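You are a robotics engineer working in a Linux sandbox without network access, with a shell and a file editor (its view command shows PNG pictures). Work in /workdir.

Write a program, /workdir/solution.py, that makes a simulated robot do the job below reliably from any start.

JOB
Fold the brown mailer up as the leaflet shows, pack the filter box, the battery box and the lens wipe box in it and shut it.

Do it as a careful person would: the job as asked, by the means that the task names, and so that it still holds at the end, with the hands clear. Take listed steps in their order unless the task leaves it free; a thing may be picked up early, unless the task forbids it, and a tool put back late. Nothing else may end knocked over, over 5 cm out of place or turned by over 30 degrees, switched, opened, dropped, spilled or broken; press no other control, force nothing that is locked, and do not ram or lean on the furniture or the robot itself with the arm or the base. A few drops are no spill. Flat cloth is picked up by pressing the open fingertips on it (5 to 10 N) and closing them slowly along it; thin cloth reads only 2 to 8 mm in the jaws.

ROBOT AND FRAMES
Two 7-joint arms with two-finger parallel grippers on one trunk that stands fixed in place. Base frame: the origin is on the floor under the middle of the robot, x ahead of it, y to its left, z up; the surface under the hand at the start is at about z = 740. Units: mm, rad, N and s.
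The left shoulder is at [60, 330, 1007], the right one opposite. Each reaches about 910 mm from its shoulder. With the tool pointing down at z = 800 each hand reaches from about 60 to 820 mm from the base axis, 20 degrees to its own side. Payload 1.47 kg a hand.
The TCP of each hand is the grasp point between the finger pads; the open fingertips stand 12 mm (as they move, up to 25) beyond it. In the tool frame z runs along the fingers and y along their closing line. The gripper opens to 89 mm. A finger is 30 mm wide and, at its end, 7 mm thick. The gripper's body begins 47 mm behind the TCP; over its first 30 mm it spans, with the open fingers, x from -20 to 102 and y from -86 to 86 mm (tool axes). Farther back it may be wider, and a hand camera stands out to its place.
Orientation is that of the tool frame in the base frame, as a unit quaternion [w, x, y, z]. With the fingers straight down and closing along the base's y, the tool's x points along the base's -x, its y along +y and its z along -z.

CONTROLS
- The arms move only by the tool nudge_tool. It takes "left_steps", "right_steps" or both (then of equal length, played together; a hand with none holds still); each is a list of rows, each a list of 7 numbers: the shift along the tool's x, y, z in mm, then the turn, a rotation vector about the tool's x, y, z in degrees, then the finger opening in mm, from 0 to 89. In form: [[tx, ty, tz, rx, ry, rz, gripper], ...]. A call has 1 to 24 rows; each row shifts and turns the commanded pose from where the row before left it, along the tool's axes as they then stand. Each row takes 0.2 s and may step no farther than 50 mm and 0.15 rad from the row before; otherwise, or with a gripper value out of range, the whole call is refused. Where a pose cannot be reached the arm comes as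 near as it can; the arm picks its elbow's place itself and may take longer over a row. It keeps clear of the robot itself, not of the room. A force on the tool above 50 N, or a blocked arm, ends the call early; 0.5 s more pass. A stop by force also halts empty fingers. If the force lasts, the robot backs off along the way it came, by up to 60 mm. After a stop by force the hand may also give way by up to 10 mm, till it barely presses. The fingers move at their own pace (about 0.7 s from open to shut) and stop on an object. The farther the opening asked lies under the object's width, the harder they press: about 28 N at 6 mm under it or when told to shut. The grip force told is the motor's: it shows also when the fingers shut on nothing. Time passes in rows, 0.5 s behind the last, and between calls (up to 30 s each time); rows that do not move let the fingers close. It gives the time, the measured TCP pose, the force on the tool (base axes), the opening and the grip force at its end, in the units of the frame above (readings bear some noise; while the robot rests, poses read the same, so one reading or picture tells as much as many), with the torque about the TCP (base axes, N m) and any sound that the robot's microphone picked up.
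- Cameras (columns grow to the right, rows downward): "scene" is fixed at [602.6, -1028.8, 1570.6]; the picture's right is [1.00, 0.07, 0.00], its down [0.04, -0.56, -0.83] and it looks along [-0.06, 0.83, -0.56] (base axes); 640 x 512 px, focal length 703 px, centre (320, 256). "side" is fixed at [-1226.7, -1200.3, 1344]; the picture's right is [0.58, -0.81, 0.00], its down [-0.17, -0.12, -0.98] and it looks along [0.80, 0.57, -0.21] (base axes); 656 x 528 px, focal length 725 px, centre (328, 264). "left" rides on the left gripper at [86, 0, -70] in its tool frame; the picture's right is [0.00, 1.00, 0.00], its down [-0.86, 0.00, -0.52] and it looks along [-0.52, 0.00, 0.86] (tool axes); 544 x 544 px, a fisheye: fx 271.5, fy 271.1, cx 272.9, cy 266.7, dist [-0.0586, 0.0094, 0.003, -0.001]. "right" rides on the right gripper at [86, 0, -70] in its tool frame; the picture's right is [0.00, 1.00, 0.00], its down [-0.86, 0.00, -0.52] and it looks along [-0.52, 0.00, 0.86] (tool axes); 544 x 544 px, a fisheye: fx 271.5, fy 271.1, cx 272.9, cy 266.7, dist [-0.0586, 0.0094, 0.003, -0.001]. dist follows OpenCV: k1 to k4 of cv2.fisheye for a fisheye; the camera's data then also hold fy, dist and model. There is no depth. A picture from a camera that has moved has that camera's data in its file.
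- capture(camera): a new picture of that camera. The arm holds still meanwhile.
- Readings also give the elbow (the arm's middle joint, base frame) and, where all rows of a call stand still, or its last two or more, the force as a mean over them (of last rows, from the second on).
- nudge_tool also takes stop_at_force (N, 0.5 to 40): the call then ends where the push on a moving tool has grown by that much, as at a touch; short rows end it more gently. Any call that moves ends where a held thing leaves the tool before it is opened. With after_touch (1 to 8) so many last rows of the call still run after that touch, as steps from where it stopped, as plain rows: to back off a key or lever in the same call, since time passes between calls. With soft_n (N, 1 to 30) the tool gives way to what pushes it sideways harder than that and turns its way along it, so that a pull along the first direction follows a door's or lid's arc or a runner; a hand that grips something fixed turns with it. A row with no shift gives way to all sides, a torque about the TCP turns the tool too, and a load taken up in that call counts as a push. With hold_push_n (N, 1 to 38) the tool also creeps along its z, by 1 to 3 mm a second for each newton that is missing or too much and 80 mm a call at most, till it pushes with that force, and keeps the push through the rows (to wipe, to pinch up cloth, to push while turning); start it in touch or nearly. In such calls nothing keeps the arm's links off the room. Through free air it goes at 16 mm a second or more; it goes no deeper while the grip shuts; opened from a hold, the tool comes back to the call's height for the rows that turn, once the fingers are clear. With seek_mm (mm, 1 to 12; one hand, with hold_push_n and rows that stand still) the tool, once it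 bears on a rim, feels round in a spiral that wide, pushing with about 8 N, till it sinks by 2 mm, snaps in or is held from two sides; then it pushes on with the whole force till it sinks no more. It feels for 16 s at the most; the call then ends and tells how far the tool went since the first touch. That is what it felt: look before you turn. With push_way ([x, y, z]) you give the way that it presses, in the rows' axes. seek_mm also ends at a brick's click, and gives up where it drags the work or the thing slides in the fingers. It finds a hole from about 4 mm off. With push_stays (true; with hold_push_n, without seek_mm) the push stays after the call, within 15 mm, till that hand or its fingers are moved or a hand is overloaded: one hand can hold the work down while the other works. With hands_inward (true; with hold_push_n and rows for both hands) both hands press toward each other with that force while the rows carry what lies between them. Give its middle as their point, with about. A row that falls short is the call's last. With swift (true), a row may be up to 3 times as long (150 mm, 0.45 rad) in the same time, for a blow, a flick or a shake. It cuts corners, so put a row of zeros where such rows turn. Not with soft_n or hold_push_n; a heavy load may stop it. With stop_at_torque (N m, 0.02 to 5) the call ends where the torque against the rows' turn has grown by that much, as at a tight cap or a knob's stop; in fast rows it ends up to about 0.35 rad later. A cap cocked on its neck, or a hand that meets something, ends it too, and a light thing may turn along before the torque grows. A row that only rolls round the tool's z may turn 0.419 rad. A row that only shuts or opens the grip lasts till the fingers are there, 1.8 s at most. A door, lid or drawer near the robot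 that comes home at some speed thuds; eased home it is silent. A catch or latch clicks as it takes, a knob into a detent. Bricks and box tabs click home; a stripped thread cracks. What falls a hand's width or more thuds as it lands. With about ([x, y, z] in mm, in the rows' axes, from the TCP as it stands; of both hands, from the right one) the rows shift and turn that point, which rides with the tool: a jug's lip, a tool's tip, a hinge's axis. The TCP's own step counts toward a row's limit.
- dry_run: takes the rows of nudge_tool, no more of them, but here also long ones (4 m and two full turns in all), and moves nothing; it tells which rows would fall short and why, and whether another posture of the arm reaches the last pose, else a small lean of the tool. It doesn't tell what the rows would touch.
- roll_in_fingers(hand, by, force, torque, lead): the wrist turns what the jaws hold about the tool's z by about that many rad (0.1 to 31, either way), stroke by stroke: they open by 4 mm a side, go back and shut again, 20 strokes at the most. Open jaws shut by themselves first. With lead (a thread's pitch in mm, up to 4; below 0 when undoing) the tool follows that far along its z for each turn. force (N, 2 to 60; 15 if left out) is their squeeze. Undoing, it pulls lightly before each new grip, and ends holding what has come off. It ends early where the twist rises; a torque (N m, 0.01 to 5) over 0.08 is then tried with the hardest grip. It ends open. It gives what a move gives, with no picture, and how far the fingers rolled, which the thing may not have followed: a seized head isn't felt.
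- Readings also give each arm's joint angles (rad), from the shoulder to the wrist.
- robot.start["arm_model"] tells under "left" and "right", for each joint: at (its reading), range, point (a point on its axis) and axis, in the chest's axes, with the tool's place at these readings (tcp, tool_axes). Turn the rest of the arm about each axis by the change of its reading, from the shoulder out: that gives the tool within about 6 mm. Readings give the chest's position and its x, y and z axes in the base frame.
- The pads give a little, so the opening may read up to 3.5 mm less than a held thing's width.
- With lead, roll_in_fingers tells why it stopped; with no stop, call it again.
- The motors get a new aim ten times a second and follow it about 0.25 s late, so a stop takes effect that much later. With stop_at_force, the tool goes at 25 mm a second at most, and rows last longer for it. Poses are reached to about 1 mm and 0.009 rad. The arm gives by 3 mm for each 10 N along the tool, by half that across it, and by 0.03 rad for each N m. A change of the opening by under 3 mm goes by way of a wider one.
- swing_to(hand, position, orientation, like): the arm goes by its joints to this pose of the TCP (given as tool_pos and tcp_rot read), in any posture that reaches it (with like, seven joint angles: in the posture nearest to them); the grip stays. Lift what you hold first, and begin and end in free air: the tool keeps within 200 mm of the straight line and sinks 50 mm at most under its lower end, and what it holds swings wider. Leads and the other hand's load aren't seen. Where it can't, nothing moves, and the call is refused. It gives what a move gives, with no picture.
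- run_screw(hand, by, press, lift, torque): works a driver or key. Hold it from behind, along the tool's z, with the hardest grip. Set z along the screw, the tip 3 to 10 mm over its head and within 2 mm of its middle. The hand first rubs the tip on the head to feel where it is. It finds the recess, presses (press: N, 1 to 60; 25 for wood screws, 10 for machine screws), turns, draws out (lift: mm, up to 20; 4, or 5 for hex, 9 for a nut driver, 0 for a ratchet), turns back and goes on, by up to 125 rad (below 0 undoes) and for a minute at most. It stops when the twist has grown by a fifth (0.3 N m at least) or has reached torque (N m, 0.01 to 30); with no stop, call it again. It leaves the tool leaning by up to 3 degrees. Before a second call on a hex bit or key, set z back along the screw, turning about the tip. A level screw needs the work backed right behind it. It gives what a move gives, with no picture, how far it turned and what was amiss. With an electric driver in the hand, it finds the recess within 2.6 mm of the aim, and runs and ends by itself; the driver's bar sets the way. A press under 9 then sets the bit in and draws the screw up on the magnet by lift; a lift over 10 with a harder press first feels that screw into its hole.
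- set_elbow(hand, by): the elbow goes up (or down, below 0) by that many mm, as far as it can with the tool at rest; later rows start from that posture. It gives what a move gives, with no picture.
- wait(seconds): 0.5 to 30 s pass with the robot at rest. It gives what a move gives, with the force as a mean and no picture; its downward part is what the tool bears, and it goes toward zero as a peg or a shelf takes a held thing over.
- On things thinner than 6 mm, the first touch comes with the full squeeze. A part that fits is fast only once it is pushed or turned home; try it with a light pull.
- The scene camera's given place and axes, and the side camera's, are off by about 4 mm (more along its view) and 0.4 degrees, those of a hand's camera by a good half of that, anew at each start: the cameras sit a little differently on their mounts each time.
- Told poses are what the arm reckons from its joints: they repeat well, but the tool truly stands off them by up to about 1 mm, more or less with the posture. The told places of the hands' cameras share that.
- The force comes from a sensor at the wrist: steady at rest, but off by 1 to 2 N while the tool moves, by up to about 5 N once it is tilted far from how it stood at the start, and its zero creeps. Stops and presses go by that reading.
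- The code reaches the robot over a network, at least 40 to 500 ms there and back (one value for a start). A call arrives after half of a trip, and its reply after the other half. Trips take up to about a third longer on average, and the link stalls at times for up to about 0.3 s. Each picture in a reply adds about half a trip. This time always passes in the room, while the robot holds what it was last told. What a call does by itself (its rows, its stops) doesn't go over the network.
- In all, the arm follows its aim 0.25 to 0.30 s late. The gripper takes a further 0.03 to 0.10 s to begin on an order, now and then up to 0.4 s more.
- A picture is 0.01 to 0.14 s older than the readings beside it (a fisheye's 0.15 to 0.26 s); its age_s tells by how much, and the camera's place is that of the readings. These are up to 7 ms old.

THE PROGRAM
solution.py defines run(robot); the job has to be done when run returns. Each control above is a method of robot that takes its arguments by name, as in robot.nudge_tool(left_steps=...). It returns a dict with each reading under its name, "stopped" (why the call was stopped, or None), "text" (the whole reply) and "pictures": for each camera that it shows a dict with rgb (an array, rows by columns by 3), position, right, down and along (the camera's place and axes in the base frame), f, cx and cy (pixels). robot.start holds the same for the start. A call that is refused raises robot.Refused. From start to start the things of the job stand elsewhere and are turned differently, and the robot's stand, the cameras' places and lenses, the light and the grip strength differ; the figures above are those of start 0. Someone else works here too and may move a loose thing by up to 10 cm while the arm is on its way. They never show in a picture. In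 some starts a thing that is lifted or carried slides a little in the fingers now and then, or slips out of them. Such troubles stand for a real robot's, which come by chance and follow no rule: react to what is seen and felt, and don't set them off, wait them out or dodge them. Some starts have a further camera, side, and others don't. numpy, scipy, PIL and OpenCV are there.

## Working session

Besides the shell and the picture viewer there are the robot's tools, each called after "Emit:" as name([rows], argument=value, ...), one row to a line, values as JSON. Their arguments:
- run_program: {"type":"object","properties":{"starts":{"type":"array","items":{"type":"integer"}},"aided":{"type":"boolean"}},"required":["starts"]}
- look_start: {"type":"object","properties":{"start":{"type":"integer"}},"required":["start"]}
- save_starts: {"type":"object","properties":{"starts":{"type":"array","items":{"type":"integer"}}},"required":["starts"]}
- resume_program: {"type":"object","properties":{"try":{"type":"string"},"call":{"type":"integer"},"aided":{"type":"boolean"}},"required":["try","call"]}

Start 0 reads:
time: 0.0
left_tool_pos: [411.1, 212.7, 1060.6]
left_tcp_rot: [0.0, 0.0, 1.0, 0.0]
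left_force: [0.0, 0.0, 0.0]
left_torque: [0.0, 0.0, 0.0]
left_width: 88.9
left_finger_force: 0.1
left_joint angles: [0.654, -0.386, -0.272, 2.138, -0.103, 1.377, -2.719]
left_elbow: [18.1, 379.9, 1297.1]
right_tool_pos: [430.6, -169.5, 1051.4]
right_tcp_rot: [0.0, 0.001, 1.0, 0.0]
right_force: [0.0, 0.0, 0.0]
right_torque: [0.0, 0.0, 0.0]
right_width: 88.9
right_finger_force: 0.1
right_joint angles: [1.477, -0.442, -0.876, 2.051, -0.34, 1.396, -2.428]
right_elbow: [90.9, -428.2, 1286.1]
chest position: [-0.1, -0.1, 1006.9]
chest axes: [[1.0, 0.0004, 0.0], [-0.0004, 1.0, 0.0], [0.0, 0.0, 1.0]]
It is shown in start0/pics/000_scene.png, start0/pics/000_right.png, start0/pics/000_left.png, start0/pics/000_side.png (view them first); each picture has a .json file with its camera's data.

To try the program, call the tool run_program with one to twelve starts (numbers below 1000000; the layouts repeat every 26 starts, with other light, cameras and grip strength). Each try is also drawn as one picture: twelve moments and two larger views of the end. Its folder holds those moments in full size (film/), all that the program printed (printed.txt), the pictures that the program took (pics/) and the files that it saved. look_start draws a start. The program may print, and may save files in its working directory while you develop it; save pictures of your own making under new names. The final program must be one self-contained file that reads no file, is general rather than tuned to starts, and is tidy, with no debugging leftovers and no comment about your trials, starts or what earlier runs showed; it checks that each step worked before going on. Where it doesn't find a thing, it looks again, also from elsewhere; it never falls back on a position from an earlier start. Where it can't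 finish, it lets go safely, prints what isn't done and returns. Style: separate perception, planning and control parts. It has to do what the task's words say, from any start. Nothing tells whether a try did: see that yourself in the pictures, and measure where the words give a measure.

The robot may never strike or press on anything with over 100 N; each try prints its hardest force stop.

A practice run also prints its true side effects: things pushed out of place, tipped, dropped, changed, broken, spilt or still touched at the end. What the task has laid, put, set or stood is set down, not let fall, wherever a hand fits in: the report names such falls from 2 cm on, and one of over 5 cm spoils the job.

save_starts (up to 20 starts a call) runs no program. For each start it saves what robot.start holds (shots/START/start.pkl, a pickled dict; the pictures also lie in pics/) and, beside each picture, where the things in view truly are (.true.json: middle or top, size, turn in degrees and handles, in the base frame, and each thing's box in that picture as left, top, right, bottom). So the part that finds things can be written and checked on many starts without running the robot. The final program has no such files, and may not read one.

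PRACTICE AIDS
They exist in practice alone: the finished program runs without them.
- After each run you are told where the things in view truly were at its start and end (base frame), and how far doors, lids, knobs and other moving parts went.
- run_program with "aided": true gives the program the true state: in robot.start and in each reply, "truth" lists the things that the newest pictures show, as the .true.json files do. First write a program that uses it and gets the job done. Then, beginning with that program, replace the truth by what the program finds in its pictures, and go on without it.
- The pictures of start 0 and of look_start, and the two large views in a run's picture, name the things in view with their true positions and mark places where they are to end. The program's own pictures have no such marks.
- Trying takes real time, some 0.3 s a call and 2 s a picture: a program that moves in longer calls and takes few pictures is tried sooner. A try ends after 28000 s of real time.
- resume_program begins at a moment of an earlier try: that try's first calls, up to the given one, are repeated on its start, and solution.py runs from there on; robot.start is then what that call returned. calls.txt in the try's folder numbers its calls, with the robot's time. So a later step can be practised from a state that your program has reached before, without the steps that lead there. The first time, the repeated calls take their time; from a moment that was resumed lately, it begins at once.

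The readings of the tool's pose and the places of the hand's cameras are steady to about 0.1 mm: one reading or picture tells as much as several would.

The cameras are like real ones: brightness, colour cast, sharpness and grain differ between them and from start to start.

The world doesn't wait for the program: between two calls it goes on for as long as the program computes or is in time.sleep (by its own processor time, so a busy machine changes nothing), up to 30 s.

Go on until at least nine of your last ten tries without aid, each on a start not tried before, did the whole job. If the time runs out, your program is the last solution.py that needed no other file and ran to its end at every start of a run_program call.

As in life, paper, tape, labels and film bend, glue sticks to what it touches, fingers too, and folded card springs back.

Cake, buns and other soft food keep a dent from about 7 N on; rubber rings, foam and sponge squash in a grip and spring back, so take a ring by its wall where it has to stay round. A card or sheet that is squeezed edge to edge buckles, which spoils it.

```bash
cd /workdir; ls -laR . | head -50; cat start0/pics/*.json; nproc; free -g; python3 -V; python3 -c "import cv2, numpy, scipy; print(cv2.__version__, numpy.__version__, scipy.__version__)"
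```

```text
.:
total 16
drwxr-xr-x  4 agent agent 4096 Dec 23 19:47 .
drwxr-xr-x 22 root  root  4096 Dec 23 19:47 ..
drwxr-xr-x  2 agent agent 4096 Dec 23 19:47 pics
drwxr-xr-x  3 agent agent 4096 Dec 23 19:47 start0

./pics:
total 8
drwxr-xr-x 2 agent agent 4096 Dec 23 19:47 .
drwxr-xr-x 4 agent agent 4096 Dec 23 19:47 ..

./start0:
total 12
drwxr-xr-x 3 agent agent 4096 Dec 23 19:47 .
drwxr-xr-x 4 agent agent 4096 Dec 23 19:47 ..
drwxr-xr-x 2 agent agent 4096 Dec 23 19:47 pics

./start0/pics:
total 1724
drwxr-xr-x 2 agent agent   4096 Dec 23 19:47 .
drwxr-xr-x 3 agent agent   4096 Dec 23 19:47 ..
-rw-r--r-- 1 agent agent    268 Jan  1  1970 000_left.json
-rw-r--r-- 1 agent agent 425236 Jan  1  1970 000_left.png
-rw-r--r-- 1 agent agent    270 Jan  1  1970 000_right.json
-rw-r--r-- 1 agent agent 395334 Jan  1  1970 000_right.png
-rw-r--r-- 1 agent agent    195 Jan  1  1970 000_scene.json
-rw-r--r-- 1 agent agent 511186 Jan  1  1970 000_scene.png
-rw-r--r-- 1 agent agent    199 Jan  1  1970 000_side.json
-rw-r--r-- 1 agent agent 402733 Jan  1  1970 000_side.png
{"position": [325.2, 212.3, 1130.6], "right": [0.0003, 1.0, 0.0003], "down": [0.8558, -0.0004, 0.5172], "along": [0.5172, 0.0001, -0.8558], "f": 271.5, "cx": 272.9, "cy": 266.7, "fy": 271.1, "dist": [-0.0586, 0.0094, 0.003, -0.001], "model": "fisheye", "age_s": 0.247}{"position": [344.8, -169.2, 1123.3], "right": [0.0021, 1.0, 0.0002], "down": [0.8564, -0.0019, 0.5164], "along": [0.5164, -0.0008, -0.8564], "f": 271.5, "cx": 272.9, "cy": 266.7, "fy": 271.1, "dist": [-0.0586, 0.0094, 0.003, -0.001], "model": "fisheye", "age_s": 0.196}{"position": [602.6, -1028.8, 1570.6], "right": [0.9973, 0.0728, 0.0], "down": [0.0407, -0.5575, -0.8292], "along": [-0.0603, 0.827, -0.559], "f": 703.4, "cx": 320.0, "cy": 256.0, "age_s":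 0.034}{"position": [-1226.7, -1200.3, 1344.0], "right": [0.5813, -0.8137, 0.0], "down": [-0.1687, -0.1205, -0.9783], "along": [0.796, 0.5686, -0.2074], "f": 725.3, "cx": 328.0, "cy": 264.0, "age_s": 0.038}2
               total        used        free      shared  buff/cache   available
Mem:               3           0           3           0           0           3
Swap:              0           0           0
Python 3.13.15
4.12.0 2.3.5 1.16.1
```

View /workdir/start0/pics/000_scene.png

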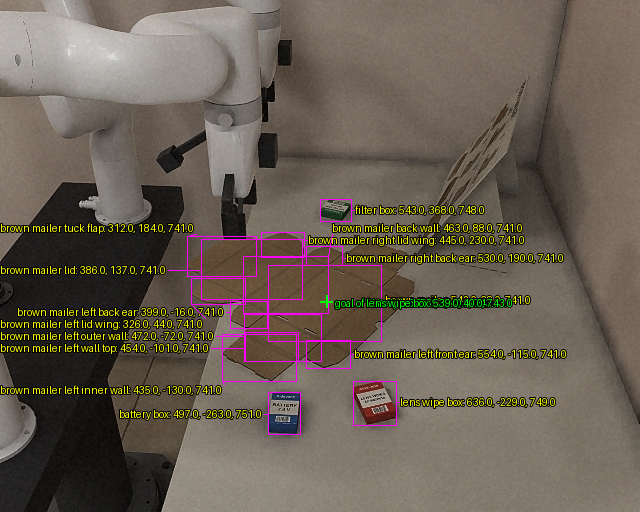

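View /workdir/start0/pics/000_right.png

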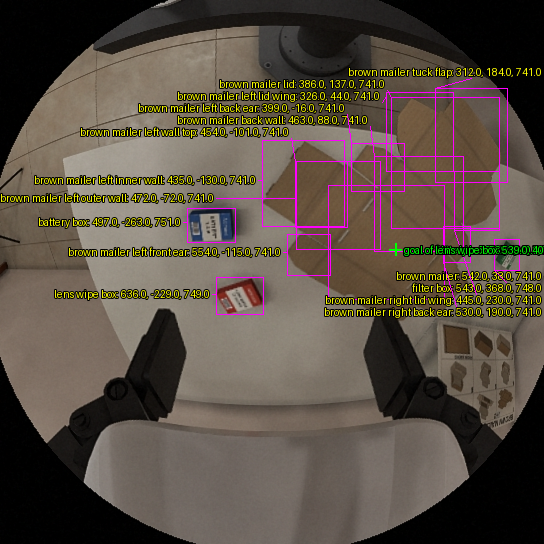

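View /workdir/start0/pics/000_left.png

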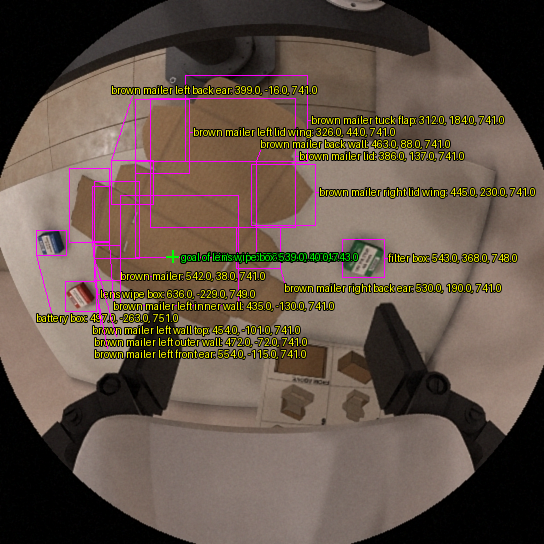

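View /workdir/start0/pics/000_side.png

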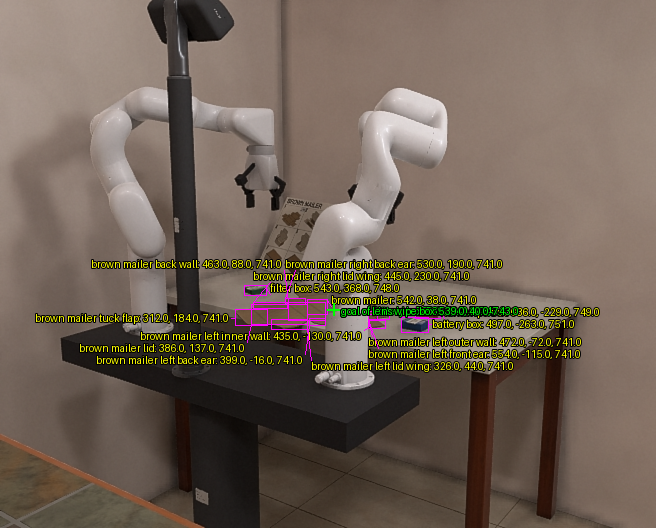

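Emit:
save_starts(starts=[0,1,2,3,4,5,6,7,8,9,10,11,12])

```text
shots/0: start.pkl, pics/000_scene.true.json, pics/000_right.true.json, pics/000_left.true.json, pics/000_side.true.json
shots/1: start.pkl, pics/000_scene.true.json, pics/000_right.true.json, pics/000_left.true.json, pics/000_side.true.json
shots/2: start.pkl, pics/000_scene.true.json, pics/000_right.true.json, pics/000_left.true.json, pics/000_side.true.json
shots/3: start.pkl, pics/000_scene.true.json, pics/000_right.true.json, pics/000_left.true.json, pics/000_side.true.json
shots/4: start.pkl, pics/000_scene.true.json, pics/000_right.true.json, pics/000_left.true.json, pics/000_side.true.json
shots/5: start.pkl, pics/000_scene.true.json, pics/000_right.true.json, pics/000_left.true.json, pics/000_side.true.json
shots/6: start.pkl, pics/000_scene.true.json, pics/000_right.true.json, pics/000_left.true.json, pics/000_side.true.json
shots/7: start.pkl, pics/000_scene.true.json, pics/000_right.true.json, pics/000_left.true.json, pics/000_side.true.json
shots/8: start.pkl, pics/000_scene.true.json, pics/000_right.true.json, pics/000_left.true.json, pics/000_side.true.json
shots/9: start.pkl, pics/000_scene.true.json, pics/000_right.true.json, pics/000_left.true.json, pics/000_side.true.json
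shots/10: start.pkl, pics/000_scene.true.json, pics/000_right.true.json, pics/000_left.true.json, pics/000_side.true.json
shots/11: start.pkl, pics/000_scene.true.json, pics/000_right.true.json, pics/000_left.true.json, pics/000_side.true.json
shots/12: start.pkl, pics/000_scene.true.json, pics/000_right.true.json, pics/000_left.true.json, pics/000_side.true.json
```

```bash
cd /workdir; ls shots/0 shots/0/pics; cat shots/0/pics/000_scene.true.json; echo; python3 -c "
import pickle
d=pickle.load(open('shots/0/start.pkl','rb'))
for k,v in d.items():
    if k=='pictures':
        for c,p in v.items(): print(c,{a:(b.shape if hasattr(b,'shape') else b) for a,b in p.items()})
    else: print(k,repr(v))
"
```

```text
shots/0:
pics
start.pkl

shots/0/pics:
000_left.json
000_left.png
000_left.true.json
000_right.json
000_right.png
000_right.true.json
000_scene.json
000_scene.png
000_scene.true.json
000_side.json
000_side.png
000_side.true.json
{"time_s": 0.0, "things": [{"name": "brown mailer", "centre": [542.0, 38.0, 741.0], "size": [196.0, 123.0, 3.0], "yaw": 58.0, "tilt": 0, "foot_top_z": [740.0, 743.0], "box": [268, 265, 381, 341]}, {"name": "filter box", "centre": [543.0, 368.0, 748.0], "size": [54.0, 54.0, 17.0], "yaw": 162.0, "tilt": 0, "foot_top_z": [740.0, 757.0], "box": [320, 199, 351, 221]}, {"name": "brown mailer inside", "top": [539.0, 40.0, 743.0], "size": [152.0, 96.0], "yaw": 58.0}, {"name": "battery box", "centre": [497.0, -263.0, 751.0], "size": [44.0, 64.0, 22.0], "yaw": 1.0, "tilt": 0, "foot_top_z": [740.0, 762.0], "box": [268, 392, 300, 434]}, {"name": "lens wipe box", "centre": [636.0, -229.0, 749.0], "size": [48.0, 68.0, 18.0], "yaw": 21.0, "tilt": 0, "foot_top_z": [740.0, 758.0], "box": [353, 381, 396, 425]}, {"name": "brown mailer left inner wall", "centre":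 [435.0, -130.0, 741.0], "handles": [[423.0, -150.0, 741.0]], "moves": "turns", "axis": [-0.84, 0.54, 0.0], "pivot": [452.0, -104.0, 741.0], "now": 0.0, "shut_open": [90.0, 0.0], "box": [222, 334, 296, 381]}, {"name": "brown mailer left wall top", "centre": [454.0, -101.0, 741.0], "moves": "turns", "axis": [-0.84, 0.54, 0.0], "pivot": [456.0, -98.0, 741.0], "now": 0.0, "shut_open": [90.0, 0.0], "box": [245, 332, 298, 361]}, {"name": "brown mailer right lid wing", "centre": [445.0, 230.0, 741.0], "handles": [[446.0, 256.0, 741.0]], "moves": "turns", "axis": [0.84, -0.54, 0.0], "pivot": [434.0, 209.0, 741.0], "now": 0.0, "shut_open": [90.0, 0.0], "box": [261, 232, 304, 257]}, {"name": "brown mailer left outer wall", "centre": [472.0, -72.0, 741.0], "moves": "turns", "axis": [-0.84, 0.54, 0.0], "pivot": [489.0, -45.0, 741.0], "now": 0.0, "shut_open": [90.0, 0.0], "box": [244, 314, 321, 361]}, {"name": "brown mailer lid", "centre": [386.0, 137.0, 741.0], "moves": "turns", "axis": [0.54, 0.84, 0.0], "pivot": [437.0, 105.0, 741.0], "now": -0.0, "shut_open": [90.0, 0.0], "box": [201, 239, 302, 299]}, {"name": "brown mailer tuck flap", "centre": [312.0, 184.0, 741.0], "handles": [[295.0, 194.0, 741.0]], "moves": "turns", "axis": [0.54, 0.84, 0.0], "pivot": [336.0, 169.0, 741.0], "now": -0.0, "shut_open": [90.0, 0.0], "box": [187, 236, 256, 276]}, {"name": "brown mailer left front ear", "centre": [554.0, -115.0, 741.0], "handles": [[539.0, -131.0, 741.0]], "moves": "turns", "axis": [-0.84, 0.54, 0.0], "pivot": [570.0, -93.0, 741.0], "now": -0.0, "shut_open": [90.0, 0.0], "box": [306, 340, 350, 368]}, {"name": "brown mailer right back ear", "centre": [530.0, 190.0, 741.0], "handles": [[545.0, 207.0, 741.0]], "moves": "turns", "axis": [0.84, -0.54, 0.0], "pivot": [514.0, 168.0, 741.0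], "now": 0.0, "shut_open": [90.0, 0.0], "box": [306, 246, 342, 265]}, {"name": "brown mailer back wall", "centre": [463.0, 88.0, 741.0], "moves": "turns", "axis": [0.54, 0.84, 0.0], "pivot": [490.0, 71.0, 741.0], "now": -0.0, "shut_open": [90.0, 0.0], "box": [243, 256, 328, 313]}, {"name": "brown mailer left back ear", "centre": [399.0, -16.0, 741.0], "handles": [[391.0, -37.0, 741.0]], "moves": "turns", "axis": [-0.84, 0.54, 0.0], "pivot": [412.0, 8.0, 741.0], "now": 0.0, "shut_open": [90.0, 0.0], "box": [230, 301, 267, 328]}, {"name": "brown mailer left lid wing", "centre": [326.0, 44.0, 741.0], "handles": [[303.0, 32.0, 741.0]], "moves": "turns", "axis": [-0.84, 0.54, 0.0], "pivot": [341.0, 62.0, 741.0], "now": 0.0, "shut_open": [90.0, 0.0], "box": [191, 278, 245, 304]}]}
stopped None
text 'time: 0.0\nleft_tool_pos: [411.1, 212.7, 1060.6]\nleft_tcp_rot: [0.0, 0.0, 1.0, 0.0]\nleft_force: [0.0, 0.0, 0.0]\nleft_torque: [0.0, 0.0, 0.0]\nleft_width: 88.9\nleft_finger_force: 0.1\nleft_joint angles: [0.654, -0.386, -0.272, 2.138, -0.103, 1.377, -2.719]\nleft_elbow: [18.1, 379.9, 1297.1]\nright_tool_pos: [430.6, -169.5, 1051.4]\nright_tcp_rot: [0.0, 0.001, 1.0, 0.0]\nright_force: [0.0, 0.0, 0.0]\nright_torque: [0.0, 0.0, 0.0]\nright_width: 88.9\nright_finger_force: 0.1\nright_joint angles: [1.477, -0.442, -0.876, 2.051, -0.34, 1.396, -2.428]\nright_elbow: [90.9, -428.2, 1286.1]\nchest position: [-0.1, -0.1, 1006.9]\nchest axes: [[1.0, 0.0004, 0.0], [-0.0004, 1.0, 0.0], [0.0, 0.0, 1.0]]'
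time 0.0
left_tool_pos [411.1, 212.7, 1060.6]
left_tcp_rot [0.0, 0.0, 1.0, 0.0]
left_force [0.0, 0.0, 0.0]
left_torque [0.0, 0.0, 0.0]
left_width 88.9
left_finger_force 0.1
left_joint angles [0.654, -0.386, -0.272, 2.138, -0.103, 1.377, -2.719]
left_elbow [18.1, 379.9, 1297.1]
right_tool_pos [430.6, -169.5, 1051.4]
right_tcp_rot [0.0, 0.001, 1.0, 0.0]
right_force [0.0, 0.0, 0.0]
right_torque [0.0, 0.0, 0.0]
right_width 88.9
right_finger_force 0.1
right_joint angles [1.477, -0.442, -0.876, 2.051, -0.34, 1.396, -2.428]
right_elbow [90.9, -428.2, 1286.1]
chest position [-0.1, -0.1, 1006.9]
chest axes [[1.0, 0.0004, 0.0], [-0.0004, 1.0, 0.0], [0.0, 0.0, 1.0]]
scene {'position': (3,), 'right': (3,), 'down': (3,), 'along': (3,), 'f': 703.4, 'cx': 320.0, 'cy': 256.0, 'age_s': 0.034, 'rgb': (512, 640, 3)}
right {'position': (3,), 'right': (3,), 'down': (3,), 'along': (3,), 'f': 271.5, 'cx': 272.9, 'cy': 266.7, 'fy': 271.1, 'dist': (4,), 'model': 'fisheye', 'age_s': 0.196, 'rgb': (544, 544, 3)}
left {'position': (3,), 'right': (3,), 'down': (3,), 'along': (3,), 'f': 271.5, 'cx': 272.9, 'cy': 266.7, 'fy': 271.1, 'dist': (4,), 'model': 'fisheye', 'age_s': 0.247, 'rgb': (544, 544, 3)}
side {'position': (3,), 'right': (3,), 'down': (3,), 'along': (3,), 'f': 725.3, 'cx': 328.0, 'cy': 264.0, 'age_s': 0.038, 'rgb': (528, 656, 3)}
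arm_model {'left': {'at': [0.65397, -0.38589, -0.27157, 2.1382, -0.10297, 1.37724, -2.71992], 'range': [[-3.05433, 3.05433], [-2.02458, 2.05949], [-3.05433, 3.05433], [-0.05236, 3.15905], [-3.05433, 3.05433], [-1.65806, 3.10669], [-3.05433, 3.05433]], 'point': [[60.0, 330.0, 0.0], [60.0, 330.0, 0.0], [-27.5, 397.1, 271.5], [18.2, 379.8, 290.5], [341.7, 243.5, 300.4], [341.7, 243.5, 300.4], [411.1, 212.4, 203.4]], 'axis': [[0.0, 0.0, -1.0], [0.6083, 0.7937, 0.0], [0.2987, -0.229, -0.9265], [0.3888, 0.9158, -0.1009], [-0.8955, 0.4014, 0.1921], [0.409, 0.9125, 0.0], [-0.0002, 0.0001, 1.0]], 'slides': [False, False, False, False, False, False, False], 'tcp': [411.1, 212.4, 53.6], 'tool_axes': [[-1.0, -0.0004, -0.0002], [-0.0004, 1.0, -0.0001], [0.0002, -0.0001, -1.0]]}, 'right': {'at': [1.47602, -0.44209, -0.87616, 2.05094, -0.33999, 1.39609, -2.42845], 'range': [[-3.05433, 3.05433], [-2.02458, 2.05949], [-3.05433, 3.05433], [-0.05236, 3.15905], [-3.05433, 3.05433], [-1.65806, 3.10669], [-3.05433, 3.05433]], 'point': [[60.0, -330.0, 0.0], [60.0, -330.0, 0.0], [48.1, -454.8, 264.8], [91.2, -428.4, 279.2], [373.1, -219.4, 291.3], [373.1, -219.4, 291.3], [430.6, -169.8, 194.3]], 'axis': [[0.0, 0.0, 1.0], [-0.9955, 0.0946, 0.0], [-0.0405, -0.4259, 0.9039], [-0.5715, 0.7519, 0.3287], [0.7456, 0.6431, -0.1746], [-0.6531, 0.7573, 0.0003], [-0.0009, -0.0003, -1.0]], 'slides': [False, False, False, False, False, False, False], 'tcp': [430.4, -169.8, 44.5], 'tool_axes': [[-1.0, 0.0016, 0.0009], [0.0016, 1.0, -0.0003], [-0.0009, -0.0003, -1.0]]}}
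```

Emit:
save_starts(starts=[13,14,15,16,17,18,19,20,21,22,23,24,25])

```text
shots/13: start.pkl, pics/000_scene.true.json, pics/000_right.true.json, pics/000_left.true.json, pics/000_side.true.json
shots/14: start.pkl, pics/000_scene.true.json, pics/000_right.true.json, pics/000_left.true.json, pics/000_side.true.json
shots/15: start.pkl, pics/000_scene.true.json, pics/000_right.true.json, pics/000_left.true.json, pics/000_side.true.json
shots/16: start.pkl, pics/000_scene.true.json, pics/000_right.true.json, pics/000_left.true.json, pics/000_side.true.json
shots/17: start.pkl, pics/000_scene.true.json, pics/000_right.true.json, pics/000_left.true.json, pics/000_side.true.json
shots/18: start.pkl, pics/000_scene.true.json, pics/000_right.true.json, pics/000_left.true.json, pics/000_side.true.json
shots/19: start.pkl, pics/000_scene.true.json, pics/000_right.true.json, pics/000_left.true.json, pics/000_side.true.json
shots/20: start.pkl, pics/000_scene.true.json, pics/000_right.true.json, pics/000_left.true.json, pics/000_side.true.json
shots/21: start.pkl, pics/000_scene.true.json, pics/000_right.true.json, pics/000_left.true.json, pics/000_side.true.json
shots/22: start.pkl, pics/000_scene.true.json, pics/000_right.true.json, pics/000_left.true.json, pics/000_side.true.json
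shots/23: start.pkl, pics/000_scene.true.json, pics/000_right.true.json, pics/000_left.true.json, pics/000_side.true.json
shots/24: start.pkl, pics/000_scene.true.json, pics/000_right.true.json, pics/000_left.true.json, pics/000_side.true.json
shots/25: start.pkl, pics/000_scene.true.json, pics/000_right.true.json, pics/000_left.true.json, pics/000_side.true.json
```

```bash
cd /workdir; mkdir -p dev; cat > dev/mont.py <<'E'
import sys, cv2, numpy as np
def mont(files, cols, out, scale=1.0, labels=None):
    ims=[cv2.imread(f) if isinstance(f,str) else f for f in files]
    h=max(i.shape[0] for i in ims); w=max(i.shape[1] for i in ims)
    rows=(len(ims)+cols-1)//cols
    M=np.zeros((rows*h,cols*w,3),np.uint8)
    for k,i in enumerate(ims):
        i=i.copy()
        if labels: cv2.putText(i,str(labels[k]),(5,25),0,0.8,(0,255,255),2)
        M[k//cols*h:k//cols*h+i.shape[0],k%cols*w:k%cols*w+i.shape[1]]=i
    if scale!=1: M=cv2.resize(M,None,fx=scale,fy=scale,interpolation=cv2.INTER_AREA if scale<1 else cv2.INTER_CUBIC)
    cv2.imwrite(out,M)
if __name__=='__main__':
    mont(sys.argv[4:],int(sys.argv[2]),sys.argv[1],float(sys.argv[3]))
E
python3 - <<'E'
import json,glob,sys,pickle
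sys.path.insert(0,'dev')
from mont import mont
for s in range(26):
    T={}
    for f in glob.glob(f'shots/{s}/pics/*.true.json'):
        for t in json.load(open(f))['things']: T[t['name']]=t
    d=pickle.load(open(f'shots/{s}/start.pkl','rb'))
    print(s,[ (k[:7],[int(x) for x in v['centre']],[int(x) for x in v['size']],int(v['yaw'])) for k,v in sorted(T.items()) if 'size' in v and 'centre' in v], T.get('brown mailer inside',{}).get('size'), d['pictures']['scene']['position'].round())
mont([f'shots/{s}/pics/000_scene.png' for s in range(12)],4,'dev/m.png',0.75,list(range(12)))
E
```

```text
0 [('battery', [497, -263, 751], [44, 64, 22], 1), ('brown m', [542, 38, 741], [196, 123, 3], 58), ('filter ', [543, 368, 748], [54, 54, 17], 162), ('lens wi', [636, -229, 749], [48, 68, 18], 21)] [152.0, 96.0] [  603. -1029.  1571.]
1 [('battery', [653, -289, 751], [44, 64, 22], 57), ('brown m', [494, 91, 741], [196, 123, 3], -98), ('filter ', [418, 334, 748], [54, 54, 17], -179), ('lens wi', [495, -235, 749], [48, 68, 18], -75)] [152.0, 96.0] [ 161. -402. 1703.]
2 [('battery', [435, -276, 751], [44, 64, 22], -68), ('brown m', [610, -15, 741], [196, 123, 3], 24), ('filter ', [514, 443, 748], [54, 54, 17], 95), ('lens wi', [650, -242, 749], [48, 68, 18], -13)] [152.0, 96.0] [ 779. -468. 1624.]
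3 [('battery', [433, -475, 751], [44, 64, 22], -110), ('brown m', [553, -239, 741], [196, 123, 3], -105), ('filter ', [466, 208, 748], [54, 54, 17], -120), ('lens wi', [619, -503, 749], [48, 68, 18], 74)] [152.0, 96.0] [  873. -1052.  1726.]
4 [('battery', [593, -398, 751], [44, 64, 22], 110), ('brown m', [572, -77, 741], [196, 123, 3], -63), ('filter ', [568, 190, 748], [54, 54, 17], 15), ('lens wi', [739, -357, 749], [48, 68, 18], -53)] [152.0, 96.0] [ 945. -703. 1531.]
5 [('battery', [475, -297, 751], [44, 64, 22], 112), ('brown m', [556, -6, 741], [196, 123, 3], -104), ('filter ', [519, 314, 748], [54, 54, 17], -149), ('lens wi', [711, -261, 749], [48, 68, 18], 115)] [152.0, 96.0] [ 433. -709. 1388.]
6 [('battery', [448, -329, 751], [44, 64, 22], -108), ('brown m', [496, -37, 741], [196, 123, 3], -71), ('filter ', [527, 239, 748], [54, 54, 17], 44), ('lens wi', [712, -243, 749], [48, 68, 18], 3)] [152.0, 96.0] [ 257. -731. 1416.]
7 [('battery', [799, -301, 751], [44, 64, 22], 64), ('brown m', [530, -183, 741], [196, 123, 3], -65), ('filter ', [507, 243, 748], [54, 54, 17], -2), ('lens wi', [734, -392, 749], [48, 68, 18], -17)] [152.0, 96.0] [ 776. -647. 1627.]
8 [('battery', [412, -294, 751], [44, 64, 22], -157), ('brown m', [519, -3, 741], [196, 123, 3], -88), ('filter ', [422, 283, 748], [54, 54, 17], 164), ('lens wi', [686, -254, 749], [48, 68, 18], 56)] [152.0, 96.0] [ 839. -461. 1630.]
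9 [('battery', [419, -314, 751], [44, 64, 22], -45), ('brown m', [537, -25, 741], [196, 123, 3], -107), ('filter ', [496, 381, 748], [54, 54, 17], -44), ('lens wi', [545, -373, 749], [48, 68, 18], 75)] [152.0, 96.0] [ 910. -899. 1787.]
10 [('battery', [519, -264, 751], [44, 64, 22], -40), ('brown m', [514, 81, 741], [196, 123, 3], -117), ('filter ', [436, 343, 748], [54, 54, 17], -174), ('lens wi', [750, -253, 749], [48, 68, 18], 94)] [152.0, 96.0] [ -79. -411. 1516.]
11 [('battery', [627, -424, 751], [44, 64, 22], 40), ('brown m', [546, -112, 741], [196, 123, 3], -87), ('filter ', [633, 153, 748], [54, 54, 17], 83), ('lens wi', [773, -417, 749], [48, 68, 18], -127)] [152.0, 96.0] [ 880. -840. 1384.]
12 [('battery', [396, -246, 751], [44, 64, 22], -138), ('brown m', [462, 68, 741], [196, 123, 3], -112), ('filter ', [328, 298, 748], [54, 54, 17], 148), ('lens wi', [575, -305, 749], [48, 68, 18], 16)] [152.0, 96.0] [-3.30e+01  1.00e+00  1.49e+03]
13 [('battery', [511, -388, 751], [44, 64, 22], -125), ('brown m', [522, -83, 741], [196, 123, 3], -112), ('filter ', [486, 256, 748], [54, 54, 17], 67), ('lens wi', [501, -509, 749], [48, 68, 18], 102)] [152.0, 96.0] [ 854. -625. 1674.]
14 [('battery', [505, -116, 751], [44, 64, 22], 173), ('brown m', [557, 185, 741], [196, 123, 3], -106), ('filter ', [633, 482, 748], [54, 54, 17], 34), ('lens wi', [639, -186, 749], [48, 68, 18], 120)] [152.0, 96.0] [ 240. -523. 1420.]
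15 [('battery', [749, -136, 751], [44, 64, 22], 112), ('brown m', [560, 44, 741], [196, 123, 3], -84), ('filter ', [518, 348, 748], [54, 54, 17], 78), ('lens wi', [714, -250, 749], [48, 68, 18], 32)] [152.0, 96.0] [  842. -1379.  2232.]
16 [('battery', [383, -315, 751], [44, 64, 22], 61), ('brown m', [440, 4, 741], [196, 123, 3], -120), ('filter ', [575, 291, 748], [54, 54, 17], -24), ('lens wi', [599, -322, 749], [48, 68, 18], -180)] [152.0, 96.0] [ 675. -527. 1643.]
17 [('battery', [500, -328, 751], [44, 64, 22], 167), ('brown m', [540, -9, 741], [196, 123, 3], -103), ('filter ', [495, 380, 748], [54, 54, 17], -11), ('lens wi', [633, -302, 749], [48, 68, 18], 67)] [152.0, 96.0] [ 365. -712. 1461.]
18 [('battery', [501, -334, 751], [44, 64, 22], -26), ('brown m', [549, 68, 741], [196, 123, 3], -100), ('filter ', [512, 386, 748], [54, 54, 17], -87), ('lens wi', [750, -156, 749], [48, 68, 18], 161)] [152.0, 96.0] [ 803. -533. 1640.]
19 [('battery', [572, -343, 751], [44, 64, 22], -65), ('brown m', [456, 15, 741], [196, 123, 3], -124), ('filter ', [387, 400, 748], [54, 54, 17], 101), ('lens wi', [349, -296, 749], [48, 68, 18], 134)] [152.0, 96.0] [ 793. -785. 1848.]
20 [('battery', [524, -203, 751], [44, 64, 22], 120), ('brown m', [582, 33, 741], [196, 123, 3], 40), ('filter ', [534, 376, 748], [54, 54, 17], -154), ('lens wi', [677, -242, 749], [48, 68, 18], 81)] [152.0, 96.0] [ 952. -539. 1476.]
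21 [('battery', [601, -195, 751], [44, 64, 22], -2), ('brown m', [411, 175, 741], [196, 123, 3], -131), ('filter ', [457, 471, 748], [54, 54, 17], -65), ('lens wi', [341, -225, 749], [48, 68, 18], -31)] [152.0, 96.0] [ 263. -628. 1518.]
22 [('battery', [477, -259, 751], [44, 64, 22], -82), ('brown m', [568, -14, 741], [196, 123, 3], -82), ('filter ', [486, 288, 748], [54, 54, 17], 83), ('lens wi', [731, -308, 749], [48, 68, 18], 173)] [152.0, 96.0] [ 515. -914. 1766.]
23 [('battery', [493, -202, 751], [44, 64, 22], -70), ('brown m', [501, 43, 741], [196, 123, 3], -127), ('filter ', [488, 381, 748], [54, 54, 17], -36), ('lens wi', [404, -224, 749], [48, 68, 18], 161)] [152.0, 96.0] [-159. -415. 1373.]
24 [('battery', [534, -187, 751], [44, 64, 22], -145), ('brown m', [528, 123, 741], [196, 123, 3], -101), ('filter ', [428, 377, 748], [54, 54, 17], -148), ('lens wi', [751, -177, 749], [48, 68, 18], 96)] [152.0, 96.0] [ 764. -370. 1650.]
25 [('battery', [381, -201, 751], [44, 64, 22], -41), ('brown m', [516, 68, 741], [196, 123, 3], -93), ('filter ', [427, 417, 748], [54, 54, 17], 165), ('lens wi', [605, -267, 749], [48, 68, 18], -57)] [152.0, 96.0] [ 676. -423. 1675.]
```

View /workdir/dev/m.png

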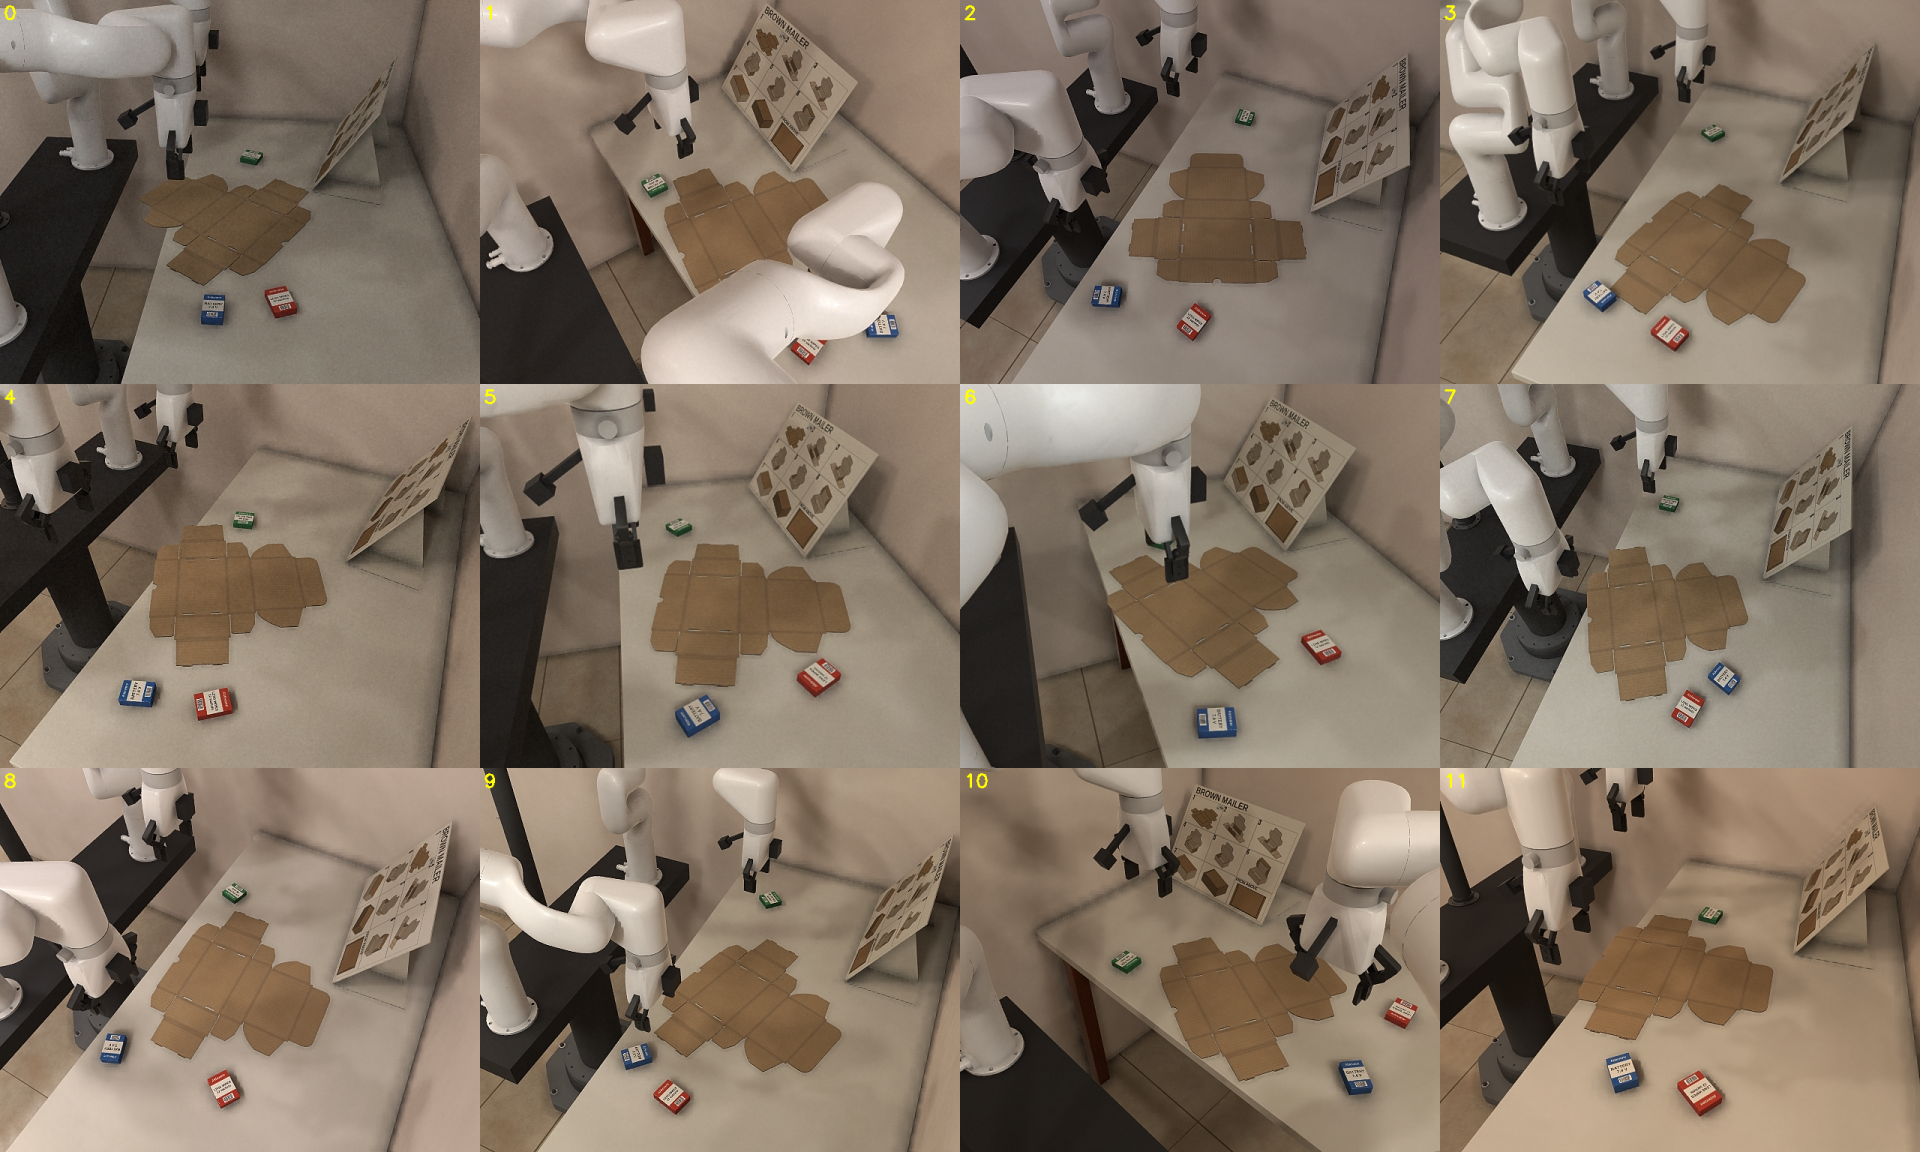

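```bash
cd /workdir; python3 - <<'E'
import json,glob,sys,pickle,cv2
sys.path.insert(0,'dev')
from mont import mont
mont([f'shots/{s}/pics/000_scene.png' for s in range(12,26)],4,'dev/m.png',0.75,list(range(12,26)))
i=cv2.imread('shots/10/pics/000_scene.png')[10:220,260:480]
cv2.imwrite('dev/a.png',cv2.resize(i,None,fx=4,fy=4,interpolation=cv2.INTER_CUBIC))
E
```

```text
(no output)
```

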